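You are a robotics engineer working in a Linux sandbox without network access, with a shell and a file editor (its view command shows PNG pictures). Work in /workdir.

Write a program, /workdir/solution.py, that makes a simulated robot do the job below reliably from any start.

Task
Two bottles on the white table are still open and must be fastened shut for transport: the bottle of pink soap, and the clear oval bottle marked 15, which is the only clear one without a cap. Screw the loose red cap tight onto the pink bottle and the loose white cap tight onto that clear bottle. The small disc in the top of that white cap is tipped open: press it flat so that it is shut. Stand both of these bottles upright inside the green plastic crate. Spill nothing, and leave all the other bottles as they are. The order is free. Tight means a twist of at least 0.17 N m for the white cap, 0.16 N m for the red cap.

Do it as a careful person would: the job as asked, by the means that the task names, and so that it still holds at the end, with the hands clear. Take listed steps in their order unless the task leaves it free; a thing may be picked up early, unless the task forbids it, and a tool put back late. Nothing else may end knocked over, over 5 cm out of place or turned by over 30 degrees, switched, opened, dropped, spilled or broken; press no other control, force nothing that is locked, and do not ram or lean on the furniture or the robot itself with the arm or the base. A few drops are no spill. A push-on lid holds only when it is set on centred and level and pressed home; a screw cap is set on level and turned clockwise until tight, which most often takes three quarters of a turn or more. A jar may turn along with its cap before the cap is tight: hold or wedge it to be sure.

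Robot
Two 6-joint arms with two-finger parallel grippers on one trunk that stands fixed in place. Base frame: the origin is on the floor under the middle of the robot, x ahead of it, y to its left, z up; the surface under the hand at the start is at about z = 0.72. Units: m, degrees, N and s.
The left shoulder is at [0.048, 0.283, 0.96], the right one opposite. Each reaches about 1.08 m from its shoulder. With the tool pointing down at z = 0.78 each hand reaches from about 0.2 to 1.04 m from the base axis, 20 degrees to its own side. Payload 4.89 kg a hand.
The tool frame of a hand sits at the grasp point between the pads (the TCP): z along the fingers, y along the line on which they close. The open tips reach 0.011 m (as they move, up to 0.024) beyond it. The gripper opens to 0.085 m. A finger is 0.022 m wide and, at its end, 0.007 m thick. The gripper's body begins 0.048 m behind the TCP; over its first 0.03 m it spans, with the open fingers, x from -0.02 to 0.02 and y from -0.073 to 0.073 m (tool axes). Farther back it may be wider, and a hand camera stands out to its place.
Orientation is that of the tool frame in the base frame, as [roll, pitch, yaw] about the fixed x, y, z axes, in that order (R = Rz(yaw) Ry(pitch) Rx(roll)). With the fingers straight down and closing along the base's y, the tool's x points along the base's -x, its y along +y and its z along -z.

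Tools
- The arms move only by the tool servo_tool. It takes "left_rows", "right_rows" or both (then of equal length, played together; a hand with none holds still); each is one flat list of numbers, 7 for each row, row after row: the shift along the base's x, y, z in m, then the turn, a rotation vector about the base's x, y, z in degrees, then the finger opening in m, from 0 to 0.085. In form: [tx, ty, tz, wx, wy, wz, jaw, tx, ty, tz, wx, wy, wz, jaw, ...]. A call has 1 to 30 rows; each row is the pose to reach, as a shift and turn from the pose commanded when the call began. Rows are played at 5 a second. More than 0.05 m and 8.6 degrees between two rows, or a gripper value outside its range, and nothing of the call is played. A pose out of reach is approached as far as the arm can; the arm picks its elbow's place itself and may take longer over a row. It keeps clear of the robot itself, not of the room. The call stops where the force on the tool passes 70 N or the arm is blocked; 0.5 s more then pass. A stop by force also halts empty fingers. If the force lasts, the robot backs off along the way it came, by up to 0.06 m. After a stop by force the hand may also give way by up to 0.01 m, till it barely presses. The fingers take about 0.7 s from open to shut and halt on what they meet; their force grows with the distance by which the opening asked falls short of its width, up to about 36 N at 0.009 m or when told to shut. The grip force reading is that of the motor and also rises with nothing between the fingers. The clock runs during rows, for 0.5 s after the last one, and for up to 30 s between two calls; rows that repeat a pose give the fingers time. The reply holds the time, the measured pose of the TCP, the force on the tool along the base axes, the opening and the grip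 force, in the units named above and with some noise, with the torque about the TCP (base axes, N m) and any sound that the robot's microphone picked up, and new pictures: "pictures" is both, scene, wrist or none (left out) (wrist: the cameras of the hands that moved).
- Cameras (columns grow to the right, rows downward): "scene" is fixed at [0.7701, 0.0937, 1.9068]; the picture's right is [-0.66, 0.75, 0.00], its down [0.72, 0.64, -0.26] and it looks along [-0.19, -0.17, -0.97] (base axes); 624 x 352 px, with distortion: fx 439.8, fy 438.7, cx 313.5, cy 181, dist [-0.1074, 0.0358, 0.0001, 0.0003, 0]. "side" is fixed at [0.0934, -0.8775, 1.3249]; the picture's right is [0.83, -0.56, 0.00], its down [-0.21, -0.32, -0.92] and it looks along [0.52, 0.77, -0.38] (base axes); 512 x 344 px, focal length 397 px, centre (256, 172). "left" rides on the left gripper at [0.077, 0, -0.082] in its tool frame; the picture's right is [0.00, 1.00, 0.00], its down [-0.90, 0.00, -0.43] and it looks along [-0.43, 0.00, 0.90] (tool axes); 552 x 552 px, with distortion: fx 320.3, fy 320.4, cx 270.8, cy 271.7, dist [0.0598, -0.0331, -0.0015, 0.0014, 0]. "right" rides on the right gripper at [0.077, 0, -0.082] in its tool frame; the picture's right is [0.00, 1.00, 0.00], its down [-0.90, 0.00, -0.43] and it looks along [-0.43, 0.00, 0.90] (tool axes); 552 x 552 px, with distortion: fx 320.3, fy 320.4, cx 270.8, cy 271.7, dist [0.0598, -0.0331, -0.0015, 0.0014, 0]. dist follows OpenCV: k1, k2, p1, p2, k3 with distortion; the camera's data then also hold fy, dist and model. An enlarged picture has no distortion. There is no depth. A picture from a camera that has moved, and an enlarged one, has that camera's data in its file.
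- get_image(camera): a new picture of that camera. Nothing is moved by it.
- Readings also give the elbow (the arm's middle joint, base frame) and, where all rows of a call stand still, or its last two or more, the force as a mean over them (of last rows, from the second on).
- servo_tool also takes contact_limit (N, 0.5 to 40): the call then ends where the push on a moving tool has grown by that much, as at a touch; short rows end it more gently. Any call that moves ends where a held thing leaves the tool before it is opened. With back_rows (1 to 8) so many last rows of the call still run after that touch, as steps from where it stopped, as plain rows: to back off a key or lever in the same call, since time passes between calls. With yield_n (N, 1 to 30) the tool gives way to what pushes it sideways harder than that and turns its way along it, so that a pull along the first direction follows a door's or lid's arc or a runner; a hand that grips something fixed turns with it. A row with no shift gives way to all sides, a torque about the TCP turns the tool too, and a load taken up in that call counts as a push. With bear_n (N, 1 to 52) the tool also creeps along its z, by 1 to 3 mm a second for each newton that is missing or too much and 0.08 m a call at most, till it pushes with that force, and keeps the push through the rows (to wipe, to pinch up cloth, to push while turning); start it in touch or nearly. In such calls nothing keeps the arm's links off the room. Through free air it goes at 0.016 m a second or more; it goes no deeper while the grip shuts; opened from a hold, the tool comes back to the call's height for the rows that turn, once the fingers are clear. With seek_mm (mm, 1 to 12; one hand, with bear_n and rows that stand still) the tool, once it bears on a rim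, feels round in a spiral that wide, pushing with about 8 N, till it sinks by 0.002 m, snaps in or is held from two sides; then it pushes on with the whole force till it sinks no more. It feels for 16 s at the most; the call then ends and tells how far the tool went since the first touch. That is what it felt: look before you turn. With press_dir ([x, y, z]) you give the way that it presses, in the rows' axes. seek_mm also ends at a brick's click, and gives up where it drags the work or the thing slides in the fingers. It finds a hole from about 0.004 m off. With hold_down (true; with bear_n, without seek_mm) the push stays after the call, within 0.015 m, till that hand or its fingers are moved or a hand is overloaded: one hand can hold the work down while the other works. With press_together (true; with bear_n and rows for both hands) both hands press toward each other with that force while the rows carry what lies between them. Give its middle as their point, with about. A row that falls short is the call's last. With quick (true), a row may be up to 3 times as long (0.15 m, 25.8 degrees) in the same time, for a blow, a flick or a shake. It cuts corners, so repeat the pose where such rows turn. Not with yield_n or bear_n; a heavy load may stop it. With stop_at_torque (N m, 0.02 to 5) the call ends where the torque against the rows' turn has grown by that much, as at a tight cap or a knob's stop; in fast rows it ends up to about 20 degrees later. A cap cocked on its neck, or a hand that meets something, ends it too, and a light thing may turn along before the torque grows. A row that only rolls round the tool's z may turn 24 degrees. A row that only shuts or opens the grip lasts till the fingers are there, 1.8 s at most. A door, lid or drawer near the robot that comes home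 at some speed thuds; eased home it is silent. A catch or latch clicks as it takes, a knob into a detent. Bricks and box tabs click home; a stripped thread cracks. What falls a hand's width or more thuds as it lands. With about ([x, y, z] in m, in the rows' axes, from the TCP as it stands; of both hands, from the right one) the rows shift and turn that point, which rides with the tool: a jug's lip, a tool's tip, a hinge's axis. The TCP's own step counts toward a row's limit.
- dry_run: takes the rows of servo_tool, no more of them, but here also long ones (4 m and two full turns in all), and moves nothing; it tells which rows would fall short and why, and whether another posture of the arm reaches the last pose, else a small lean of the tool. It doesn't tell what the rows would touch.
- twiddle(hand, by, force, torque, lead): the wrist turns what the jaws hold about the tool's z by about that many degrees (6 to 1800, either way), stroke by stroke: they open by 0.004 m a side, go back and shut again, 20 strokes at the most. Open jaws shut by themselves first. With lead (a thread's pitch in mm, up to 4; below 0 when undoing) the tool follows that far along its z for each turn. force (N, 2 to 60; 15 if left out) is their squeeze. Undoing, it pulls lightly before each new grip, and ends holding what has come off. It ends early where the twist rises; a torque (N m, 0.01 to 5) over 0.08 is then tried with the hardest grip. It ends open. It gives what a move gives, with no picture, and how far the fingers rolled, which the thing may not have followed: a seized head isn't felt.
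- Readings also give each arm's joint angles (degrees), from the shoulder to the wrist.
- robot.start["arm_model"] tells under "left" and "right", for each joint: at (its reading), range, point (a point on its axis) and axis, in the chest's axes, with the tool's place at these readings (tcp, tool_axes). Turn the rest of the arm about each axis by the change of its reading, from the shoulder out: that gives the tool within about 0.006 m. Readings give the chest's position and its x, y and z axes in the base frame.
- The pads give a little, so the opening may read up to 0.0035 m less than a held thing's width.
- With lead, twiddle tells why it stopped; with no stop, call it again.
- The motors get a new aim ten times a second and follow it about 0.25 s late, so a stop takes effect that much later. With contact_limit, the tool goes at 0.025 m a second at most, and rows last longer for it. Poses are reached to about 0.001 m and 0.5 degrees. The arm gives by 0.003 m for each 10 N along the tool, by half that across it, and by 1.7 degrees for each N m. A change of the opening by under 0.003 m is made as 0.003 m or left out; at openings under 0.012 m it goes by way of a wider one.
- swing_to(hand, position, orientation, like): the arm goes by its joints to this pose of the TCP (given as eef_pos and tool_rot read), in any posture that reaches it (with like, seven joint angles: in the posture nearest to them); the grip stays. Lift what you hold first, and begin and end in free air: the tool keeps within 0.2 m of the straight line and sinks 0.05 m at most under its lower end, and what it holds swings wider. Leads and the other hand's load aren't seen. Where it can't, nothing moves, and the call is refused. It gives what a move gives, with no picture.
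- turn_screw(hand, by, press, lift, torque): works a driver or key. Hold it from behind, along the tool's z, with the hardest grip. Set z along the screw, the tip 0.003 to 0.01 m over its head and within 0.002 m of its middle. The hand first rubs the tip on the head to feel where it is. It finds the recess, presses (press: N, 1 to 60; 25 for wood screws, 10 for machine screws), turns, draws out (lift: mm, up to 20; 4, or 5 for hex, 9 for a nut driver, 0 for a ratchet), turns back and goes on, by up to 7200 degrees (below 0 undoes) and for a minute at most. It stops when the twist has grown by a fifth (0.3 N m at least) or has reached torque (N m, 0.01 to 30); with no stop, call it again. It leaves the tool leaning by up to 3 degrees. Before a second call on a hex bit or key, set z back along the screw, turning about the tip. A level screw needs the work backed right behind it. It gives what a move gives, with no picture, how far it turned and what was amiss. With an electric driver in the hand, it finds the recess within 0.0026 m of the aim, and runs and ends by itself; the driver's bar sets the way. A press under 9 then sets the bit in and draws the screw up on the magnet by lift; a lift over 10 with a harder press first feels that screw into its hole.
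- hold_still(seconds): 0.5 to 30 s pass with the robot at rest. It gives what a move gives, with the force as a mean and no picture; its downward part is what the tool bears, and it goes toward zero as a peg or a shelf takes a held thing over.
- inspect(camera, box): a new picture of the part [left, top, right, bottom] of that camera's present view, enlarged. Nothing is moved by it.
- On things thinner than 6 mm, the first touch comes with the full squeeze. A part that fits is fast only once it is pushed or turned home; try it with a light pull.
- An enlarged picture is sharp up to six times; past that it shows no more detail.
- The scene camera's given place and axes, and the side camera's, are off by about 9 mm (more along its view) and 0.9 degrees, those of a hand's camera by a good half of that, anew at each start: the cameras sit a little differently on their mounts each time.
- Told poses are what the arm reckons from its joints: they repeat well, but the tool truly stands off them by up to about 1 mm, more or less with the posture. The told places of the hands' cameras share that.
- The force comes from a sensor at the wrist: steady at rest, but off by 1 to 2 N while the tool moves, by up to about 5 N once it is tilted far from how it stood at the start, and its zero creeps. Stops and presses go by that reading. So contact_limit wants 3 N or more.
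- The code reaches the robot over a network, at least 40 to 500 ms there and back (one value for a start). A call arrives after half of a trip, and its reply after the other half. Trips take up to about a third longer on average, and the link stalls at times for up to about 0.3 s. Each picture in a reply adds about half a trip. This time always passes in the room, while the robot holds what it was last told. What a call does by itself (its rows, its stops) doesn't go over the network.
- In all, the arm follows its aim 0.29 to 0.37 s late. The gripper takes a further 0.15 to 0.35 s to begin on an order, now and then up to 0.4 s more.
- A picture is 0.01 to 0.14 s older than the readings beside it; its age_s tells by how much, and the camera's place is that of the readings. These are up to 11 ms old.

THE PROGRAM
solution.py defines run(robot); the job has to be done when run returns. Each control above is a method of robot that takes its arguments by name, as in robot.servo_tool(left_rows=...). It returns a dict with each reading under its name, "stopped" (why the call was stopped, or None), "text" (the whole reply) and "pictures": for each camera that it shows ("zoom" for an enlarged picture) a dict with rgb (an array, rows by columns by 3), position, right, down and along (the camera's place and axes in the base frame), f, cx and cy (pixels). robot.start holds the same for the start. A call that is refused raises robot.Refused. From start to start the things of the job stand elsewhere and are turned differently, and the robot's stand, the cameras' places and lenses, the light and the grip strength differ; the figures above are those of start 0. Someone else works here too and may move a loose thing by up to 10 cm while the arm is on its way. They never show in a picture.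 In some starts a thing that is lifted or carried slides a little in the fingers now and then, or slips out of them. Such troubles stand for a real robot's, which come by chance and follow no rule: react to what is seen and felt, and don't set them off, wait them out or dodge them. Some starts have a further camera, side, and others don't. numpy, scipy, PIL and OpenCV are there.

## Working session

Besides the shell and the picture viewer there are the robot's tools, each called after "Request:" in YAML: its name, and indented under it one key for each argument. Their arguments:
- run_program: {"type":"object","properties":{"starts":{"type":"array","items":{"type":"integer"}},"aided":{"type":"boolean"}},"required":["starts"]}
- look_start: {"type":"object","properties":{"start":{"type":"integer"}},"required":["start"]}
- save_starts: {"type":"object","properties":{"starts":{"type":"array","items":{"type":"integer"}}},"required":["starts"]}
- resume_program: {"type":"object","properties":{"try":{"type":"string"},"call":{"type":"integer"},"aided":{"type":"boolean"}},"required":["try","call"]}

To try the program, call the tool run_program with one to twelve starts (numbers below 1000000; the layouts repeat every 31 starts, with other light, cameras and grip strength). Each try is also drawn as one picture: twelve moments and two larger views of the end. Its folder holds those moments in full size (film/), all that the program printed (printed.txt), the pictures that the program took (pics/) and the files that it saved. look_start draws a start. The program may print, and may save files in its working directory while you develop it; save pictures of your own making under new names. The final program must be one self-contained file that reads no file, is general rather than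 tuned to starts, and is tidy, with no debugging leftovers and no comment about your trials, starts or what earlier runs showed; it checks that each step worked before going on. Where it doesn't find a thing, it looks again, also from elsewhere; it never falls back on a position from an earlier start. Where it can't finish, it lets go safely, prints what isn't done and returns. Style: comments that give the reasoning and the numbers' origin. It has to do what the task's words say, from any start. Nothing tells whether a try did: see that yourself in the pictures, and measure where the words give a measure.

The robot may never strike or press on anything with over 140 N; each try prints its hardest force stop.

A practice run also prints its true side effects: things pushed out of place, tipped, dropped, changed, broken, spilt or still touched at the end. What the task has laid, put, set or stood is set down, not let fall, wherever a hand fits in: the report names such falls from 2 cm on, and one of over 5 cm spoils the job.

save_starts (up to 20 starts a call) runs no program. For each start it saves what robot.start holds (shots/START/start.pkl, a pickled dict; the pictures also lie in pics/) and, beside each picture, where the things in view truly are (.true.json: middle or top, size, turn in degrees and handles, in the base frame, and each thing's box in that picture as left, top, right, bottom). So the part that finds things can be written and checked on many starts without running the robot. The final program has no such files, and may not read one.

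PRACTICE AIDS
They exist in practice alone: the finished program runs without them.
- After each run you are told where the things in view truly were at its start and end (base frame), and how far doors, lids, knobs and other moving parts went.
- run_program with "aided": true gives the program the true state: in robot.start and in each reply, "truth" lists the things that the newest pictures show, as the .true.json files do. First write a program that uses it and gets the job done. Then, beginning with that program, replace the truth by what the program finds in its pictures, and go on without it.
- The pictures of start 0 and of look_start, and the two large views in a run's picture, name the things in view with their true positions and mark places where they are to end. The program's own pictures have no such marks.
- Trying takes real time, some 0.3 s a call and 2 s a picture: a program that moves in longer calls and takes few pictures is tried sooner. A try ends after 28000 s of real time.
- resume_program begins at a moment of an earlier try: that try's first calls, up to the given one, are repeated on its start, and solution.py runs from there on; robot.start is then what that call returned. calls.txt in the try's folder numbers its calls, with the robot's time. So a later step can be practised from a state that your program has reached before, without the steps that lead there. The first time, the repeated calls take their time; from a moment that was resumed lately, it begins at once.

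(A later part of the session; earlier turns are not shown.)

```bash
cd /workdir; cat src/10_head.py src/20_arm.py src/30_things.py
```

```text
from contextlib import suppress
from itertools import chain, product

import cv2
import numpy as np
from scipy.spatial.transform import Rotation

UP = np.array([0.0, 0.0, 1.0])
TABLE = 0.72
SAFE = TABLE + 0.24  # a TCP this high takes the fingers, and a cap in them, over bottles and crate
OVER_RIM = TABLE + 0.39  # a TCP this high takes a bottle, held by its cap, over the crate's rim
PARK = {"left": [0.35, 0.55, 1.2], "right": [0.35, -0.55, 1.2]}  # out of the other arm's way and view
NO_SHIFT = np.zeros((1, 3))
STILL = [0.0] * 6


class Trouble(Exception):
    """A step did not work; the text says what was seen or felt."""


def heading(degrees):
    """The level unit vector that points this way."""
    return np.array([np.cos(np.radians(degrees)), np.sin(np.radians(degrees)), 0.0])


def bearing(vector):
    """The direction of a vector seen from above, in degrees."""
    return np.degrees(np.arctan2(vector[1], vector[0]))


def wrap(degrees, middle=0.0):
    """The same angle, within half a turn of the middle."""
    return (degrees - middle + 180.0) % 360.0 - 180.0 + middle


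def apart(a, b):
    """The distance between two points seen from above."""
    return float(np.hypot(a[0] - b[0], a[1] - b[1]))


def pose(point, yaw, tilt=0.0):
    """A hand's pose: x, y, z, yaw, tilt. The jaws always close along a level line.

    With no tilt the fingers point down and the camera stands on the side opposite to yaw.
    A tilt swings the fingers up towards yaw, and the camera under the hand.
    """
    return np.array([*point[:3], yaw, tilt], float)


def axes(where):
    """The tool's x, y and z at a pose, as the columns of a matrix."""
    ahead, tilt = heading(where[3]), np.radians(where[4])
    along = np.sin(tilt) * ahead - np.cos(tilt) * UP
    across = heading(where[3] + 90.0)
    return np.stack([np.cross(across, along), across, along], 1)


def shifted(where, shift):
    return pose(where[:3] + shift, where[3], where[4])


def backed(where, distance):
    """The pose drawn back along the fingers."""
    return shifted(where, -distance * axes(where)[:, 2])




def at_height(where, z):
    return pose([where[0], where[1], z], where[3], where[4])


def drawn_out(where):
    """The pose drawn back along the fingers till they are clear of whatever they stood round."""
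    if abs(where[4]) > 32.0:
        return backed(where, 0.09)
    return backed(where, max(0.045, (SAFE - where[2]) / np.cos(np.radians(where[4]))))


def upright(yaw):
    """The axes of an upright thing that is turned by this much."""
    return Rotation.from_euler("z", yaw, degrees=True).as_matrix()


def grid(reach, step):
    """Level shifts on a square grid about zero."""
    line = step * np.arange(-round(reach / step), round(reach / step) + 1)
    return np.stack(np.meshgrid(line, line, [0.0]), -1).reshape(-1, 3)
def tip_reach(jaw):
    """How far the finger tips stand beyond the TCP: 0.011 m open, 0.024 m shut, on an arc."""
    return 0.011 + 0.013 * (1.0 - (jaw / 0.085) ** 3)


def beads(a, b, radius):
    """A rod from a to b as a row of overlapping balls (x, y, z, radius)."""
    count = 2 + int(np.linalg.norm(np.subtract(b, a)) / (0.7 * radius))
    return np.c_[np.linspace(a, b, count), np.full(count, radius)]


def hand_balls(jaw):
    """Balls that cover the hand, in the tool frame; the sizes are read off pictures of it."""
    tip, rods = tip_reach(jaw), []
    for side in (-1, 1):
        pad, knuckle = side * (jaw / 2 + 0.006), side * (jaw / 2 + 0.021)
        crank = side * (0.051 + 0.14 * jaw)
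        for x in (-0.005, 0.005):
            rods.append(beads([x, pad, tip - 0.0065], [x, pad, tip - 0.04], 0.007))
            rods.append(beads([x, knuckle, tip - 0.047], [x, crank, tip - 0.095], 0.011))
        rods.append(beads([0, pad, tip - 0.047], [0, side * 0.013, -0.07], 0.013))
        rods.append(beads([0, side * 0.008, -0.067], [0, side * 0.023, -0.085], 0.021))
    for angle in range(0, 360, 30):
        rods.append([[*(0.029 * heading(angle))[:2], -0.111, 0.011]])
    rods.append(beads([0, 0, -0.135], [0, 0, -0.27], 0.041))
    rods.append(beads([0.04, 0, -0.114], [0.07, 0, -0.1], 0.009))
    rods.append([[0.083, 0, -0.093, 0.02]])
    rods.append(beads([-0.04, 0, -0.094], [-0.04, 0, -0.11], 0.021))
    return np.vstack(rods)


class Link:
    """The robot's controls, with the newest readings kept."""

    def __init__(self, robot):
        self.robot, self.readings = robot, dict(robot.start)

    def call(self, control, **arguments):
        try:
            reply = getattr(self.robot, control)(**arguments)
        except self.robot.Refused as refusal:
            raise Trouble(f"{control} was refused: {refusal}")
        self.readings.update(reply)
        return reply


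class Arm:
    """One arm: where its links would be at a pose, and checked moves between poses."""

    def __init__(self, link, side):
        self.link, self.side = link, side
        model = link.readings["arm_model"][side]
        points, joint_axes = np.array(model["point"]), np.array(model["axis"])
        self.shoulder = points[0] + link.readings["chest position"]
        # The links' lengths, and their offsets along the shoulder's level axis, from the model.
        offsets = (points - points[0]) @ joint_axes[1]
        flat = points - np.outer(offsets, joint_axes[1])
        self.upper_arm = np.linalg.norm(flat[3] - flat[1])
        self.forearm = np.linalg.norm(flat[4] - flat[3])
        self.wrist_offset = offsets[5]
        self.wrist_link = abs((points[6] - points[5]) @ joint_axes[5])
        self.hand_length = abs((model["tcp"] - points[5]) @ joint_axes[6])
        self.jaw = self.opening = 0.085
        self.yaw = 0.0

    def read(self, name):
        return np.array(self.link.readings[f"{self.side}_{name}"], float)

    @property
    def rotation(self):
        return Rotation.from_euler("xyz", self.read("tool_rot"), degrees=True)

    @property
    def where(self):
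        """The measured pose; its yaw is counted on from the last one, as the wrist is wound."""
        _, across, along = self.rotation.as_matrix().T
        yaw = wrap(bearing(across) - 90.0, self.yaw)
        return pose(self.read("eef_pos"), yaw, np.degrees(np.arctan2(along @ heading(yaw), -along[2])))

    def facing(self, point):
        """The way the arm points when its wrist is at this point; also the yaw at mid roll."""
        reach = max(apart(point, self.shoulder), 1.05 * abs(self.wrist_offset))
        return bearing(point[:2] - self.shoulder[:2]) - np.degrees(np.arcsin(self.wrist_offset / reach))

    def balls(self, where, hand):
        """Balls that cover hand, wrist and forearm at a pose, or None if it is out of easy reach or too low."""
        frame = axes(where)
        centre = where[:3] - self.hand_length * frame[:, 2]
        facing = self.facing(centre)
        ahead, sideways = heading(facing), heading(facing + 90.0)
        bend = np.cross(frame[:, 2], sideways)
        if np.linalg.norm(bend) < 0.35:  # within 20 degrees of the wrist's singular pose
            return None
        bend /= np.linalg.norm(bend)
        wrist = centre - self.wrist_link * bend
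        out, high = (wrist - self.shoulder) @ ahead, wrist[2] - self.shoulder[2]
        cosine = (out ** 2 + high ** 2 - self.upper_arm ** 2 - self.forearm ** 2) / (2 * self.upper_arm * self.forearm)
        roll = np.degrees(np.arctan2(np.cross(bend, frame[:, 0]) @ frame[:, 2], -bend @ frame[:, 0]))
        # The elbow stays between 20 and 150 degrees, the roll 5 short of its stops at 175.
        if not -0.87 < cosine < 0.94 or abs(roll) > 170.0 or abs(where[3] - facing) > 180.0 or out < 0.12:
            return None
        elbow_bend = np.arccos(cosine)
        rise = np.arctan2(high, out) + np.arctan2(self.forearm * np.sin(elbow_bend), self.upper_arm + self.forearm * cosine)
        elbow = self.shoulder + self.upper_arm * (np.cos(rise) * ahead + np.sin(rise) * UP)
        inner = wrist - self.wrist_offset * sideways
        balls = np.vstack([np.c_[where[:3] + hand[:, :3] @ frame.T, hand[:, 3]],
                           beads(centre, wrist - 0.025 * bend, 0.043),
                           beads(wrist, inner - 0.2 * self.wrist_offset * sideways, 0.043),
                           beads(inner, elbow, 0.045)])
        return balls if np.min(balls[:, 2] - balls[:, 3]) > TABLE + 0.002 else None

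    def reaches(self, point):
        """Whether the hand gets to this point with its fingers down."""
        return self.balls(pose(point, self.facing(point)), np.zeros((1, 4))) is not None

    def play(self, rows, **options):
        """Play rows of shift and turn with the present opening; tells whether a touch ended them."""
        flat = [float(number) for row in rows for number in (*row, self.jaw)]
        stopped = self.link.call("servo_tool", **{self.side + "_rows": flat}, **options)["stopped"]
        if stopped and not ("contact_limit" in options and "as was asked" in stopped):
            raise Trouble(f"the {self.side} arm {stopped}")
        return bool(stopped)

    def reached(self, goal):
        miss = self.where - goal
        return np.linalg.norm(miss[:3]) < 0.003 and np.hypot(miss[3], miss[4]) < 2.0

    def move(self, goal, step=0.045, **options):
        """Go straight to a pose by this step a row; tells whether a touch ended the move."""
        for _ in range(5):
            start, rotation = self.where, self.rotation
            way = goal - start
            count = int(np.ceil(max(np.linalg.norm(way[:3]) / step, np.hypot(way[3], way[4]) / 7.8, 1)))
            rows = []
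            for row in range(1, min(count, 22) + 1):  # 22 rows keep a call's turn under half a turn
                via = start + way * row / count
                turn = Rotation.from_matrix(axes(via)) * rotation.inv()
                rows.append([*(via - start)[:3], *turn.as_rotvec(degrees=True)])
            self.yaw = via[3]
            if self.play(rows, **options):
                return True
            for _ in range(2):  # the arm lags, most of all where its wrist must swing
                if not self.reached(via):
                    self.play([STILL] * 2)
            if self.reached(goal):  # else the rest follows, as after a press, whose aim lay deeper
                return False
        raise Trouble(f"the {self.side} arm fell short of {np.round(goal, 3)}")

    def roll(self, degrees, step=23.0, **options):
        """Turn about the tool's own z, anticlockwise from above."""
        count = int(np.ceil(abs(degrees) / step))
        axis, before = -self.rotation.as_matrix()[:, 2], self.read("joint angles")[6]
        rows = [[0, 0, 0, *(axis * degrees * row / count)] for row in range(1, count + 1)]
        yaw = self.where[3]
        try:
            self.play(rows + rows[-1:], **options)
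        finally:
            self.yaw = yaw + np.sign(degrees) * abs(self.read("joint angles")[6] - before)

    def grip(self, jaw):
        """Set the opening, wait for the fingers, and tell the opening that they reached."""
        if jaw != self.jaw:
            self.jaw, self.opening = jaw, jaw or self.opening
            self.play([STILL] * 2)
        return float(self.read("gripper_width"))


    def weigh(self):
        """The upward force on the tool, as a mean at rest."""
        self.play([STILL] * 3)
        return self.read("force")[2]

    def travel(self, goal, step=0.045):
        """Up to a height that clears everything, across, and down to the goal."""
        if self.where[2] < SAFE - 0.04:
            self.move(at_height(self.where, SAFE), step)
        start, over = self.where, at_height(goal, max(goal[2], SAFE - 0.03))
        wound = start[3] - self.facing(start) + self.facing(goal)
        if abs(goal[3] - wound) > 70.0 and abs(goal[4]) < 1.0:  # a pure roll may go three times as fast
            if not self.reached(pose(over, wound)):
                self.move(pose(over, wound), step)
            self.roll(goal[3] - self.where[3])
        elif not self.reached(over):
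            self.move(over, step)
        if goal[2] < over[2]:
            self.move(goal, step)

    def let_go(self):
        """Open as wide as before the grip, and draw back along the fingers till they are clear."""
        self.grip(self.opening)
        self.move(drawn_out(self.where), 0.02)

    def park(self):
        self.travel(pose(PARK[self.side], 0.0))


class Shape:
    """Level ellipses stacked on a foot, as (height, half length, half width) in mm.

    Marks are circles (height, radius) that show from above though they are no outline.
    The tint bounds the colour against the table's: log red/green, log blue/green, green.
    """
    corners = np.linspace(0, 2 * np.pi, 49)

    def __init__(self, rings, marks, tint):
        self.given = rings, marks
        self.rings, self.marks, self.tint = np.array(rings) / 1000.0, np.reshape(marks, (-1, 2)) / 1000.0, tint
        self.height, (_, self.long, self.short) = self.rings[-1, 0], self.rings.max(0)
        closed = np.vstack([self.rings[0] * [1, 0, 0], self.rings, self.rings[-1] * [1, 0, 0]])
        self.mesh = self.circles(closed)
        round_way = np.diff(self.mesh[:-1] + self.mesh[1:], axis=1)
        self.normals = np.cross(round_way, np.diff(self.mesh, axis=0)[:, :-1])
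        slopes = np.arctan2(*np.diff(closed[:, :2], axis=0).T)
        self.creases = np.abs(np.diff(slopes))[:, None] > np.radians(70)
        heights = np.linspace(0, self.height, 2 + int(self.height / 0.015))
        self.skin = self.circles(np.stack([np.interp(heights, self.rings[:, 0], column) for column in self.rings.T], 1))[:, :-1:4].reshape(-1, 3)
        # A few points inside the thing, at which its colour is read.
        self.core = np.array([0.5 * self.short * heading(120 * k) + self.height * (0.15 + 0.07 * k) * UP for k in range(9)])

    def circles(self, rings):
        height, long, short = rings.T[:, :, None]
        return np.stack([long * np.cos(self.corners), short * np.sin(self.corners), height + 0 * self.corners], -1)

    def topped(self, cap, seat):
        """This bottle with that cap's rim at this height. Its colour is read on the cap, which is opaque."""
        rim, (rings, marks), (cap_rings, cap_marks) = 1000 * seat, self.given, cap.given
        shape = Shape([ring for ring in rings if ring[0] < rim] + [(rim + height, *rest) for height, *rest in cap_rings],
                      [mark for mark in marks if mark[0] < rim - 20] + [(rim + height, r) for height, r in cap_marks], cap.tint)
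        shape.core = cap.core + seat * UP
        return shape

    def outline(self, eye, count):
        """So many points, evenly spread on the edges that this eye sees, and the edges' directions."""
        front = np.einsum("ijk,ijk->ij", self.normals, eye - self.mesh[:-1, :-1]) > 0
        level = (front[:-1] != front[1:]) | (self.creases & (front[:-1] | front[1:]))
        plumb = front != np.roll(front, 1, axis=1)
        marks = self.circles(self.marks[self.marks[:, 0] + 0.02 < eye[2]][:, [0, 1, 1]])
        starts = np.vstack([self.mesh[1:-1, :-1][level], self.mesh[:-1, :-1][plumb], *marks[:, :-1]])
        ends = np.vstack([self.mesh[1:-1, 1:][level], self.mesh[1:, :-1][plumb], *marks[:, 1:]])
        lengths = np.linalg.norm(ends - starts, axis=1)
        gone = np.cumsum(lengths)
        wanted = (np.arange(count) + 0.5) * gone[-1] / count
        piece = np.searchsorted(gone, wanted)
        ways = (ends - starts)[piece] / lengths[piece, None]
        return ends[piece] - ways * (gone[piece] - wanted)[:, None], ways

    def balls(self, foot, frame):
        """Small balls all over the shape at a pose."""
        return np.c_[foot + self.skin @ frame.T, np.full(len(self.skin), 0.001)]

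    def rests(self, fallen):
        """The ways to rest on a level top, as (axes, offset of the foot from under the middle).

        A fallen cap lies flat; a fallen bottle may also lean, on the edge of its foot or against something.
        """
        frames = [upright(yaw) for yaw in (range(0, 180, 30) if self.long > self.short else [0])]
        for lean in () if not fallen else (90,) if self.height < 3 * self.long else (22, 45, 68, 90):
            yaws = np.linspace(0, 360, int(24 * np.sin(np.radians(lean))), endpoint=False)
            frames += [upright(yaw) @ Rotation.from_euler("x", lean, degrees=True).as_matrix() for yaw in yaws]
        return [(frame, self.offset(frame)) for frame in frames]

    def offset(self, frame):
        """Where the foot is, from the point under the middle, as the shape rests with these axes."""
        return np.array([*-self.height / 2 * frame[:2, 2], -np.min(self.skin @ frame[2])])

    def gaps(self, balls):
        """The room between the shape and each of these balls, given in its own axes."""
        long, short = np.maximum(self.rings[:-1], self.rings[1:]).T[1:, :, None]
        level = np.hypot(np.maximum(np.abs(balls[:, 0]) - (long - short), 0), balls[:, 1]) - short
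        plumb = np.maximum(self.rings[:-1, :1] - balls[:, 2], balls[:, 2] - self.rings[1:, :1])
        return np.hypot(np.maximum(level, 0), np.maximum(plumb, 0)).min(0) - balls[:, 3]


WHITE = (-0.06, -0.06, 0.65), (0.06, 0.06, 9.0)
PINK = (0.09, -0.06, 0.45), (0.45, 0.11, 9.0)
RED = (0.65, -0.1, 0.05), (2.5, 0.6, 9.0)
GREEN = (-1.0, -1.0, 0.1), (-0.17, -0.17, 0.8)

# The measures are those that fit the outlines in close pictures best.
RED_CAP = Shape([(0, 15.1, 15.1), (18.7, 15, 15)], [], RED)
WHITE_CAP = Shape([(0, 12.8, 12.8), (26.3, 12.9, 12.9)], [(26.3, 11.8)], WHITE)
PINK_BOTTLE = Shape([(0, 28, 28), (4, 28.4, 28.4), (96.2, 28.4, 28.4), (106.2, 24, 24), (119.4, 12.5, 12.5),
                     (126, 10.6, 10.6), (145, 11.3, 11.3)], [(97.4, 28), (125.8, 15), (125, 11.4)], PINK)
OVAL_BOTTLE = Shape([(0, 24.6, 13.6), (45, 29, 15.2), (85, 32.8, 18.2), (107, 32.2, 18.2), (117, 30.4, 17), (126, 25.5, 16),
                     (130, 21, 16), (132, 11.5, 11.5), (137, 10, 10), (154, 10.3, 10.3)], [(135.2, 10.2), (147.8, 10.2)], WHITE)

OPEN, CAPPED, THREADED, TIGHT, SHUT, CRATED = range(6)


class Thing:
    """A cap or a bottle, and where it is taken to be: its foot, its axes, and how sure that is."""

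    def __init__(self, name, shape):
        self.name, self.shape = name, shape
        self.head = shape  # the cap by which it is gripped
        self.foot, self.frame, self.doubt = None, np.eye(3), 0.0

    def put(self, foot, frame, doubt):
        self.foot, self.frame, self.doubt = np.array(foot, float), frame, doubt

    def settle(self, ground):
        """Take the thing to rest over this point; plumb, if it is so within 8 degrees."""
        axis = self.frame[:, 2]
        if abs(axis[2]) > 0.99:
            self.frame = Rotation.from_rotvec(np.cross(axis, np.sign(axis[2]) * UP)).as_matrix() @ self.frame
        self.foot = ground + self.shape.offset(self.frame)

    @property
    def middle(self):
        return self.foot + self.shape.height / 2 * self.frame[:, 2]

    @property
    def stands(self):
        return self.frame[2, 2] > 0.99

    @property
    def anchor(self):
        """The point of its axis that a view from above pins down best: its top, or its middle as it lies."""
        return self.foot + self.frame[:, 2] * self.shape.height * (1 + self.frame[2, 2]) / 2

    @property
    def balls(self):
        return self.shape.balls(self.foot, self.frame)

    def gaps(self, balls):
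        return self.shape.gaps(np.c_[(balls[:, :3] - self.foot) @ self.frame, balls[:, 3]])


class Bottle(Thing):
    """A bottle with its cap, and how far the work on it has come."""

    def __init__(self, name, shape, cap, seat, twist, disc):
        super().__init__(name, shape)
        self.bare, self.cap, self.seat, self.twist, self.disc = shape, cap, seat, twist, disc
        self.head, self.stage = cap.shape, OPEN

    def shape_at(self, stage):
        # A cap that is only set on rests on the thread's start, about a turn's lead over its seat.
        return self.bare if stage == OPEN else self.bare.topped(self.cap.shape, self.seat + 0.0035 * (stage == CAPPED))

    def reach(self, stage):
        self.stage, self.shape = stage, self.shape_at(stage)
        if stage != OPEN:
            self.cap.foot = None


class Crate:
    """The crate: 0.4 x 0.3 m over its rim, which is 0.015 m wide; its foot is a little smaller."""
    name, half, height, floor, rim, taper = "green crate", np.array([0.2, 0.15, 0.0]), 0.17, 0.012, 0.015, 0.005

    def __init__(self):
        self.foot, self.frame = None, np.eye(3)

    def outside(self, points):
        """How far these points lie outside the crate's outline, seen from above; below 0 inside."""
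        beyond = (np.abs((points[..., :3] - self.foot) @ self.frame) - self.half)[..., :2]
        return np.linalg.norm(np.maximum(beyond, 0), axis=-1) + np.minimum(beyond.max(-1), 0)

    def gaps(self, balls):
        level = np.maximum(np.abs(self.outside(balls) + self.rim / 2) - self.rim / 2, 0)
        plumb = np.maximum(balls[:, 2] - TABLE - self.height, 0)
        return np.hypot(level, plumb) - balls[:, 3]

    def hides(self, point, eye):
        """Whether a wall stands between this point of the table and this eye."""
        return (self.outside(point) < 0) != (self.outside(point + (eye - point) * self.height / (eye - point)[2]) < 0)

    def border(self, eye, offset):
        """Points so far outside the outline that this eye sees, in the crate's own axes.

        On each side the outline is the rim or the foot, whichever stands out farther in the view.
        """
        points, line = [], np.linspace(-0.85, 0.85, 9)[:, None]
        for side in map(heading, range(0, 360, 90)):
            beyond = eye @ side - self.half @ np.abs(side)
            low = beyond * self.height > self.taper * (eye[2] - self.height)
            points.append((side + line * np.cross(UP, side)) * (self.half - low * self.taper + offset) + (not low) * self.height * UP)
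        return np.vstack(points)


class Scene:
    """All that is known of the table."""

    def __init__(self):
        # The seats are the heights of the caps' rims when they are screwed home.
        self.bottles = (Bottle("pink bottle", PINK_BOTTLE, Thing("red cap", RED_CAP), seat=0.1295, twist=0.16, disc=False),
                        Bottle("oval bottle", OVAL_BOTTLE, Thing("white cap", WHITE_CAP), seat=0.138, twist=0.17, disc=True))
        self.crate, self.clutter = Crate(), np.zeros((0, 3))

    @property
    def things(self):
        """The bottles and the loose caps whose places are known."""
        return [thing for bottle in self.bottles for thing in (bottle, bottle.cap) if thing.foot is not None]

    def room(self, balls, but=None):
        """The least room between these balls and the things of the job; none if they are out of reach."""
        if balls is None:
            return -np.inf
        return min(thing.gaps(balls).min() for thing in (*self.things, self.crate) if thing is not but)

    def ground(self, point):
        """The point under this one, on the table or on the crate's floor."""
        return np.array([*point[:2], TABLE + self.crate.floor * (self.crate.outside(np.asarray(point)) < 0)])

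    def is_taken(self, point, but):
        """Whether this point is too near another thing, or the crate's wall, to be the middle of anything."""
        return self.room(np.array([[*point, 0.008]]), but) < 0

    def is_bare(self, point, radius):
        return np.all(np.linalg.norm((self.clutter - point)[:, :2], axis=1) > radius)


class Load:
    """A thing in a hand. The fingers centre it between them."""

    def __init__(self, arm, thing, grip):
        self.arm, self.thing, self.home = arm, thing, grip
        self.offset, self.frame = (thing.foot - grip[:3]) @ axes(grip) * [1, 0, 1], axes(grip).T @ thing.frame

    def placed(self, where):
        """The thing's foot and axes with the hand at this pose."""
        return where[:3] + axes(where) @ self.offset, axes(where) @ self.frame

    def balls(self, where):
        return self.thing.shape.balls(*self.placed(where))

    def hand(self, foot, yaw, tilt):
        """The hand's pose that brings the thing's foot to this point."""
        where = pose(foot, yaw, tilt)
        return shifted(where, -axes(where) @ self.offset)

    def resting(self, spot, yaw, tilt):
        """The hand's pose that rests the thing with its middle over this spot."""
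        where = pose(spot, yaw, tilt)
        balls = self.balls(where)
        return shifted(where, spot - [*balls[:, :2].mean(0), balls[:, 2].min()])
```

```bash
cd /workdir; cat src/40_vision.py
```

```text
class View:
    """One undistorted picture: where its camera stood, its colours and its edges."""

    def __init__(self, picture, error, hand):
        self.told = picture["position"], np.array([picture["right"], picture["down"], picture["along"]])
        self.f, self.centre = picture["f"], np.array([picture["cx"], picture["cy"]])
        self.correct(error)
        rgb = cv2.GaussianBlur(picture["rgb"].astype(np.float32), (0, 0), 1.2) + 1.0
        self.clear = np.ones(rgb.shape[:2], np.float32)
        self.hide(hand)
        # Against the table's white, which is the brightest large area, colours don't depend on the light.
        least = rgb.min(2)
        relative = rgb / np.median(rgb[least >= np.percentile(least, 80)], 0)
        self.colours = np.dstack([np.log(relative[..., ::2] / relative[..., 1:2]), relative[..., 1]])
        # An edge is kept as its doubled angle, so dark on light and light on dark count alike. It is
        # scaled by its neighbours and the grain, so the faint edges of clear plastic count in full.
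        right, down = cv2.Sobel(rgb, -1, 1, 0), cv2.Sobel(rgb, -1, 0, 1)
        xx, yy, xy = (right * right).sum(2), (down * down).sum(2), (right * down).sum(2)
        scale = cv2.GaussianBlur(xx + yy, (0, 0), 4.0) + 0.5 * (xx + yy) + 4.0 * np.median(xx + yy) + 1.0
        self.edges, self.blurred = np.dstack([yy - xx, -2 * xy]) / scale[..., None], {}

    def correct(self, error):
        """Shift and turn the camera from its told place by this error, given in its own axes."""
        self.eye = self.told[0] + error[:3] @ self.told[1]
        self.axes = Rotation.from_rotvec(error[3:]).as_matrix() @ self.told[1]

    def hide(self, balls):
        """Leave out of account what lies behind these balls."""
        inside = (balls[:, :3] - self.eye) @ self.axes.T
        for (x, y, z), radius in zip(inside, balls[:, 3]):
            if z > 1.5 * radius:
                spot = self.centre + self.f * np.array([x, y]) / z
                cv2.circle(self.clear, (int(spot[0]), int(spot[1])), int(self.f * radius * np.linalg.norm([x, y, z]) / z ** 2), 0, -1)

    def drop_borders(self):
        """Forget the edges round large areas that are not white: the table's and the crate's would match any flank."""
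        area = cv2.morphologyEx(255 - cv2.inRange(self.colours, *WHITE), cv2.MORPH_CLOSE, np.ones((5, 5)))
        area = cv2.morphologyEx(area, cv2.MORPH_OPEN, cv2.getStructuringElement(cv2.MORPH_ELLIPSE, (71, 71)))
        self.edges[cv2.morphologyEx(area, cv2.MORPH_GRADIENT, np.ones((11, 11))) > 0] = 0.0

    def pixels(self, points, shifts):
        """The columns and rows at which these points lie after each of these shifts."""
        inside, moved = np.float32((points - self.eye) @ self.axes.T).T, np.float32(shifts @ self.axes.T).T
        scale = np.float32(self.f) / np.maximum(moved[2, :, None] + inside[2], np.float32(1e-3))
        return [(moved[k, :, None] + inside[k]) * scale + np.float32(self.centre[k]) for k in (0, 1)]

    def sample(self, image, points, shifts):
        return cv2.remap(image, *self.pixels(points, shifts), cv2.INTER_LINEAR)

    def tinted(self, tint, points, shifts):
        """For each shift, the share of the points that have this tint, and the share in sight."""
        if tint not in self.blurred:
            self.blurred[tint] = np.dstack([cv2.inRange(self.colours, *tint) / np.float32(255) * self.clear, self.clear])
        return np.stack([layer.mean(1) for layer in cv2.split(self.sample(self.blurred[tint], points, shifts))])

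    def match(self, shape, foot, frame, shifts, step, count):
        """For each shift, the share of the outline that lies on an edge, and the share in sight."""
        points, ways = shape.outline((self.eye - foot) @ frame, count)
        points = foot + points @ frame.T
        here, there = (np.dot([1, 1j], np.squeeze(self.pixels(spots, NO_SHIFT))) for spots in (points, points + 0.002 * ways @ frame.T))
        lengths = np.abs(there - here) + 1e-6
        doubled = (there - here) ** 2 / lengths
        # The edges are blurred by about a step, so that none falls between two shifts.
        blur = max(0.6, 1.3 ** round(np.log(0.6 * step * self.f / np.linalg.norm(points.mean(0) - self.eye)) / np.log(1.3)))
        if blur not in self.blurred:
            edges = cv2.GaussianBlur(self.edges * self.clear[..., None], (0, 0), blur) * np.float32(np.hypot(1, blur / 1.4))
            self.blurred[blur] = np.dstack([edges, self.clear])
        weights = np.stack([np.stack([doubled.real, doubled.imag, 0 * lengths], 1).ravel(), np.outer(lengths, [0, 0, 1]).ravel()], 1)
        return (self.sample(self.blurred[blur], points, shifts).reshape(len(shifts), -1) @ np.float32(weights / lengths.sum())).T


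def share(counts, least):
    """What was found, of what was in sight; so much at least is taken to have been in sight."""
    return counts[0] / np.maximum(counts[1], least)


def search(views, shape, place, rests):
    """For each of these rests, the best pose of a shape within 0.04 m of a place, as (score, foot, axes)."""
    shifts = grid(0.04, 0.004)
    for frame, offset in rests if views else []:
        foot = place + offset
        tint = share(sum(view.tinted(shape.tint, foot + shape.core @ frame.T, shifts) for view in views), 0.7)
        if tint.max() > 0.3:
            edges = share(sum(view.match(shape, foot, frame, shifts, 0.004, 60) for view in views), min(1.5, 0.7 * len(views)))
            scores = edges * np.minimum(1.25 * tint, 1.0)
            yield scores.max(), foot + shifts[scores.argmax()], frame


def best(found):
    return max(found, key=lambda entry: entry[0])


def refine(views, shape, foot, frame, reach, deep, step=0.0012):
    """The pose whose outline fits these views best, within reach across the first one and deep along it.

    It is sought in three rounds, each three times as fine. Only several views tell how a fallen thing slopes.
    """
    ray = foot + shape.height * frame[:, 2] * (1 + frame[2, 2]) / 2 - views[0].eye
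    across = np.cross(views[0].axes[1], ray)
    basis = np.array([way / np.linalg.norm(way) for way in (across, np.cross(ray, across), ray)])
    oval, plumb = shape.long > shape.short, abs(frame[2, 2]) > 0.999
    pivots = frame.T[:2 + oval] if len(views) > 1 and not plumb else [UP * (oval or not plumb)]
    for swing in (24.0, 7.0, 2.0):
        shifts = (grid(reach, step) + np.linspace(-deep, deep, 5)[:, None, None] * UP).reshape(-1, 3) @ basis
        for pivot in pivots:
            found = []
            for turn in Rotation.from_rotvec(np.unique(np.outer(np.linspace(-swing, swing, 7), pivot), axis=0), degrees=True).as_matrix():
                start = foot + shape.height / 2 * (frame - turn @ frame)[:, 2]
                counts = sum(view.match(shape, start, turn @ frame, shifts, step, 100 if step > 0.0009 else 300) for view in views)
                scores = share(counts, 0.4 * min(len(views), 4))
                found.append((scores.max(), start + shifts[scores.argmax()], turn @ frame))
            score, foot, frame = best(found)
        reach, deep, step = 4 * step / 3, deep / 2.5, step / 3
    return score, foot, frame


def fit_crate(views, crate, places, yaws):
    """The pose near one of these that has most green just inside the crate's outline and least just outside."""
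    for span, step, turns in ((0.04, 0.02, [0.0]), (0.025, 0.005, np.arange(-6, 6.1, 1.0))):
        shifts, found = grid(span, step), []
        for place, yaw in product(places, np.add.outer(yaws, turns).ravel()):
            frame, scores = upright(yaw), 0.0
            for offset in step * np.array([-1.8, -0.6, 0.6, 1.8]):
                green = sum(view.tinted(GREEN, place + crate.border((view.eye - place) @ frame, offset) @ frame.T, shifts) for view in views)
                scores = scores - np.sign(offset) * share(green, 0.5) / 2
            found.append((scores.max(), place + shifts[scores.argmax()], yaw))
        score, foot, yaw = best(found)
        places, yaws = [foot], [yaw]
    return score, foot, upright(yaw)


class Camera:
    """A hand's camera. It sits some millimetres and a degree off its told place, which it learns.

    A Kalman filter holds the camera's shift and turn and the place of the thing in view. The
    camera's error turns with the hand and the thing does not, so views at several yaws part them.
    """

    def __init__(self, arm):
        picture, frame = arm.link.readings["pictures"][arm.side], arm.rotation.as_matrix()
        self.arm, self.f, self.size = arm, picture["f"], len(picture["rgb"])
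        self.centre = np.array([picture["cx"], picture["cy"]])
        self.place = (picture["position"] - arm.read("eef_pos")) @ frame
        self.axes = np.array([picture["right"], picture["down"], picture["along"]]) @ frame
        self.state, self.doubt = np.zeros(9), np.diag([0.004] * 3 + [0.009] * 3 + [0.0] * 3) ** 2
        self.learnt = False

    def look(self, points=None, margin=0.0):
        """A picture of all that is in view, or enlarged on these points with this margin round them."""
        arm, frame, box = self.arm, self.arm.rotation.as_matrix(), [0, 0, self.size, self.size]
        if points is not None:
            inside = ((points[:, :3] - arm.read("eef_pos")) @ frame - self.place) @ self.axes.T - self.state[:3]
            spots = self.centre + self.f * inside[:, :2] / inside[:, 2:]
            side = int(np.clip(np.ptp(spots, axis=0).max() + 2 * margin * self.f / inside[:, 2].min(), self.size / 6, self.size))
            left, top = np.clip((spots.min(0) + spots.max(0) - side) / 2, 0, self.size - side)
            box = [int(left), int(top), int(left) + side, int(top) + side]
        picture = arm.link.call("inspect", camera=arm.side, box=box)["pictures"]["zoom"]
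        hand = hand_balls(arm.read("gripper_width"))
        return View(picture, self.state[:6], np.c_[arm.read("eef_pos") + hand[:, :3] @ frame.T, hand[:, 3]])

    def begin(self, thing):
        """Turn to another thing; its height is known, since it rests on the table or in the crate."""
        self.state[6:] = thing.anchor
        self.doubt[6:], self.doubt[:, 6:] = 0.0, 0.0
        self.doubt[6:, 6:] = np.diag([thing.doubt, thing.doubt, 0.0008]) ** 2

    def update(self, view, seen):
        """Take in where the thing's anchor was seen; tell where it then is, and how sure that is."""
        inside = view.axes @ (seen - view.eye)
        slope = np.hstack([-np.eye(3), -np.cross(np.eye(3), inside), view.axes])
        # A fit is good to about 0.25 mm across the view; its depth comes from the size, to 1.5 %.
        noise = 0.00025 ** 2 * np.eye(3) + 0.015 ** 2 * np.outer(inside, inside)
        gain = self.doubt @ slope.T @ np.linalg.inv(slope @ self.doubt @ slope.T + noise)
        self.state = self.state + gain @ view.axes @ (seen - self.state[6:])
        self.doubt = self.doubt - gain @ slope @ self.doubt
        return self.state[6:].copy(), np.sqrt(self.doubt[6, 6] + self.doubt[7, 7])
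```

```bash
cd /workdir; cat src/45_eyes.py
```

```text
class Missing(Trouble):
    """A thing is not where it was taken to be."""


class Eyes:
    """Finds the things of the job, and keeps their places up to date."""
    # The middles of the tiles that are searched: all of the table that the hands can work on.
    places = [np.array([x, y, TABLE]) for x in np.arange(0.28, 0.82, 0.084) for y in np.arange(-0.63, 0.64, 0.084)]

    def __init__(self, scene, left, right):
        self.scene, self.left, self.right = scene, left, right
        self.cameras = {left: Camera(left), right: Camera(right)}
        self.surveys = 0

    def arm_for(self, thing):
        """The arm on the thing's side, once the other one is out of its way."""
        on_the_right = thing.middle[1] < -0.1 and self.cameras[self.right].learnt
        arm, other = (self.right, self.left) if on_the_right else (self.left, self.right)
        if not arm.reaches([*thing.anchor[:2], SAFE + 0.01]):
            raise Missing(f"the {thing.name} is out of reach")
        other.park()
        return arm

    def overview(self):
        """Pictures of the whole table, as (camera, view); each survey takes them from other places."""
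        x, y, z = ((0.45, 0.0, 1.2), (0.5, 0.04, 1.15), (0.4, -0.02, 1.12))[self.surveys % 3]
        stops = [(self.left, y + sideways) for sideways in (0.45, 0.22, 0.0, -0.22)]
        if self.cameras[self.right].learnt:  # by now something may lie in the crate
            stops = [(self.right, y - 0.44), (self.right, y - 0.24)] + stops
        self.surveys += 1
        pictures = []
        for arm, sideways in stops:
            (self.right if arm is self.left else self.left).park()
            arm.travel(pose([x + 0.1 * (arm is self.right), sideways, z], 0.0))
            pictures.append((self.cameras[arm], self.cameras[arm].look()))
            pictures[-1][1].drop_borders()
        return pictures

    def survey(self):
        """Find everything anew."""
        scene, pictures = self.scene, self.overview()

        def views():
            for camera, view in pictures:
                view.correct(camera.state[:6])
            return [view for _, view in pictures]

        last_seen = {thing: [(thing.foot, thing.frame)] for thing in scene.things}
        for thing in last_seen:
            thing.foot = None
        self.find_crate(views(), self.places, np.arange(0, 180, 10))
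        for bottle in scene.bottles:
            self.find(bottle, chain(last_seen.get(bottle, []), self.likely_poses(bottle, views())))
            if bottle.stage == OPEN:
                self.find(bottle.cap, chain(last_seen.get(bottle.cap, []), self.likely_poses(bottle.cap, views())))
        self.find_crate(views(), [scene.crate.foot], [bearing(scene.crate.frame[:, 0])])
        # Clutter is whatever no view shows as white table, and is not one of the job's things.
        points = np.mean(self.places, 0) + grid(0.6, 0.01)
        points = points[sum(view.tinted(WHITE, NO_SHIFT, points)[0] for view in views()) < 0.5]
        scene.clutter = points[np.all([thing.gaps(np.c_[points, np.zeros(len(points))]) > 0.025 for thing in scene.things], 0)]

    def find_crate(self, views, places, yaws):
        crate, places = self.scene.crate, np.array(places)
        green = share(sum(view.tinted(GREEN, grid(0.08, 0.04) + 0.1 * UP, places) for view in views), 0.5)
        score, foot, frame = fit_crate(views, crate, places[green >= 0.6 * green.max()], yaws)
        say("crate", round(score, 2), foot, round(bearing(frame[:, 0]), 1))
        if score < 0.35:
            raise Missing("the green crate was not found")
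        crate.foot, crate.frame = foot, frame

    def check_crate(self):
        """Fit the crate again from above; it may have been moved by 0.1 m."""
        arm, crate, views = self.right, self.scene.crate, []
        self.left.park()
        for sideways in (0.1, -0.1):
            arm.travel(pose([crate.foot[0] - 0.07, crate.foot[1] + sideways, 1.17], 0.0))
            views.append(self.cameras[arm].look())
        self.find_crate(views, crate.foot + grid(0.084, 0.084), bearing(crate.frame[:, 0]) + np.arange(-30, 31, 10))

    def likely_poses(self, thing, views):
        """The poses at which the overview shows something like this thing, the likeliest first."""
        scene, found = self.scene, []
        rests = thing.shape.rests(fallen=self.surveys > 1)
        for place in map(scene.ground, self.places):
            found += search([view for view in views if not scene.crate.hides(place, view.eye)], thing.shape, place, rests)
        for score, foot, frame in sorted(found, key=lambda entry: -entry[0]):
            if score > 0.15:
                say("likely", thing.name, round(score, 2))
                yield foot, frame

    def find(self, thing, poses):
        """Look at these poses from close by, up to five of them, till the thing is at one."""
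        tried = []
        for foot, frame in poses:
            thing.put(foot, frame, 0.007)
            thing.settle(self.scene.ground(thing.middle))
            if len(tried) == 5:
                break
            if not self.scene.is_taken(thing.middle, thing) and all(np.linalg.norm(thing.anchor - other) > 0.01 for other in tried):
                tried.append(thing.anchor)
                say("candidate", thing.name, thing.foot, thing.frame[:, 2].round(2))
                with suppress(Missing):
                    return self.confirm(thing)
        thing.foot = None
        raise Missing(f"the {thing.name} was not found")

    def confirm(self, thing):
        """Look at a thing from three sides, and see what state it is in."""
        views = self.circle(self.arm_for(thing), thing)
        if isinstance(thing, Bottle):
            bare, capped = (refine(views, thing.shape_at(stage), thing.foot, thing.frame, 0.002, 0.002)[0]
                            for stage in (OPEN, max(thing.stage, CAPPED)))
            say("bare", bare, "capped", capped)
            if thing.stage == OPEN and capped > bare:
                raise Missing("this bottle has a cap, so it is one of the others")
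            if thing.stage == CAPPED and bare > capped:
                thing.reach(OPEN)
            if thing.stage >= SHUT:
                thing.reach(CRATED if thing.stands and self.scene.crate.outside(thing.foot) < 0 else SHUT)

    def circle(self, arm, thing):
        """Views of a thing from three sides, which pin it down whatever the camera's error."""
        camera, facing, views = self.cameras[arm], arm.facing(thing.anchor), []
        side = 1 if arm.where[3] > arm.facing(arm.where) else -1
        known, plumb = (camera.state.copy(), camera.doubt.copy()), abs(thing.frame[2, 2]) > 0.99
        try:
            for turn in (120, 0, -120):
                arm.travel(pose([*thing.anchor[:2], SAFE + 0.01], facing + side * turn))
                views.append(self.glance(arm, thing, again=bool(views)) if plumb else camera.look(thing.balls, 0.03))
            for view in views:
                view.correct(camera.state[:6])
            if not plumb:  # the overview gives a fallen thing's slope and way only to some 15 degrees
                thing.put(*refine(views, thing.shape, thing.foot, thing.frame, 0.02, 0.012, 0.003)[1:], 0.001)
            score, foot, frame = refine(views, thing.shape, thing.foot, thing.frame, 0.002, 0.002)
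            say("circle", score, (foot - thing.foot) * 1000, frame[:, 2])
            if score < 0.28:
                raise Missing(f"the views of the {thing.name} do not agree")
        except Missing:
            camera.state, camera.doubt = known  # a mistaken thing teaches nothing about the camera
            raise
        if thing.stands:
            thing.settle(self.scene.ground(thing.middle))
        camera.learnt |= plumb
        return views

    def glance(self, arm, thing, again=False, load=None):
        """Look at a thing from where the hand is, and correct its place."""
        camera = self.cameras[arm]
        reach = max(0.012, 3 * thing.doubt) + (0.0 if camera.learnt else 0.015)
        for _ in range(3):  # the exposure differs from picture to picture
            view = camera.look(thing.balls, reach)
            if load:
                view.hide(load.balls(arm.where) + [0, 0, 0, 0.005])
            score, foot, frame = refine([view], thing.shape, thing.foot, thing.frame, reach, 0.003 if camera.learnt else 0.014)
            say("glance", arm.side, thing.name, round(score, 2), ((foot - thing.foot) * 1000).round(1), round(thing.doubt * 1000, 1))
            if score > 0.27:
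                break
        else:
            raise Missing(f"the {thing.name} is not where it was")
        seen = foot + (thing.anchor - thing.foot) @ thing.frame @ frame.T
        ray = (seen - view.eye) / np.linalg.norm(seen - view.eye)
        if camera.learnt and np.linalg.norm(np.cross(seen - thing.anchor, ray)) > 0.002 + 3 * thing.doubt:
            thing.doubt, again = 0.01, False  # it has been nudged, so what was known of it is void
        if not again:
            camera.begin(thing)
        anchor, doubt = camera.update(view, seen)
        thing.put([*(foot + anchor - seen)[:2], thing.foot[2]], frame, doubt)
        return view

    def refind_turned(self, arm, bottle):
        """Find a bottle that may have turned any way and wandered a little."""
        view = self.cameras[arm].look(bottle.balls, 0.025)
        _, foot, frame = best(refine([view], bottle.shape, bottle.foot, frame, 0.012, 0.003) for frame, _ in bottle.shape.rests(fallen=False))
        bottle.put([*foot[:2], bottle.foot[2]], frame, 0.003)

    def look_round(self, arm, but):
        """Where one of the other things seems to have been put nearer, go and see that it is still in its place."""
        view, here = self.cameras[arm].look(), arm.where
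        view.drop_borders()
        for thing in self.scene.things:
            found = [entry for shift in grid(0.084, 0.084) for entry in search([view], thing.shape, thing.foot + shift, [(thing.frame, 0.0)])]
            score, foot, _ = best(found) if found and thing is not but else (0.0, thing.foot, None)
            moved = apart(foot, thing.foot) > 0.02 and not self.scene.is_taken(foot + thing.middle - thing.foot, thing)
            if moved and score > 0.35 and arm.reaches([*thing.anchor[:2], SAFE]):
                say("round", thing.name, round(score, 2), foot - thing.foot)
                arm.travel(pose([*thing.anchor[:2], SAFE], arm.facing(thing.anchor)))
                self.glance(arm, thing)
                arm.travel(here)

    def follow_slide(self, load):
        """See how a cap sits in the fingers: it may slide along them, and they close up to 2 mm off centre."""
        where = load.arm.where
        shifts = np.array([high * UP + aside * axes(where)[:, 1]
                           for high in np.arange(-0.012, 0.006, 0.0003) for aside in np.arange(-0.003, 0.003, 0.00015)])
        view = self.cameras[load.arm].look(load.balls(where), 0.012)
        scores = share(view.match(load.thing.shape, *load.placed(where), shifts, 0.0005, 300), 0.4)
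        say("slide", load.thing.name, round(scores.max(), 2), (shifts[scores.argmax()] @ axes(where) * 1000).round(1))
        if scores.max() < 0.25:
            raise Trouble(f"the {load.thing.name} sits askew in the fingers")
        load.offset += shifts[scores.argmax()] @ axes(where)

    def disc_is_flat(self, arm, bottle):
        self.circle(arm, bottle)
        return True
```

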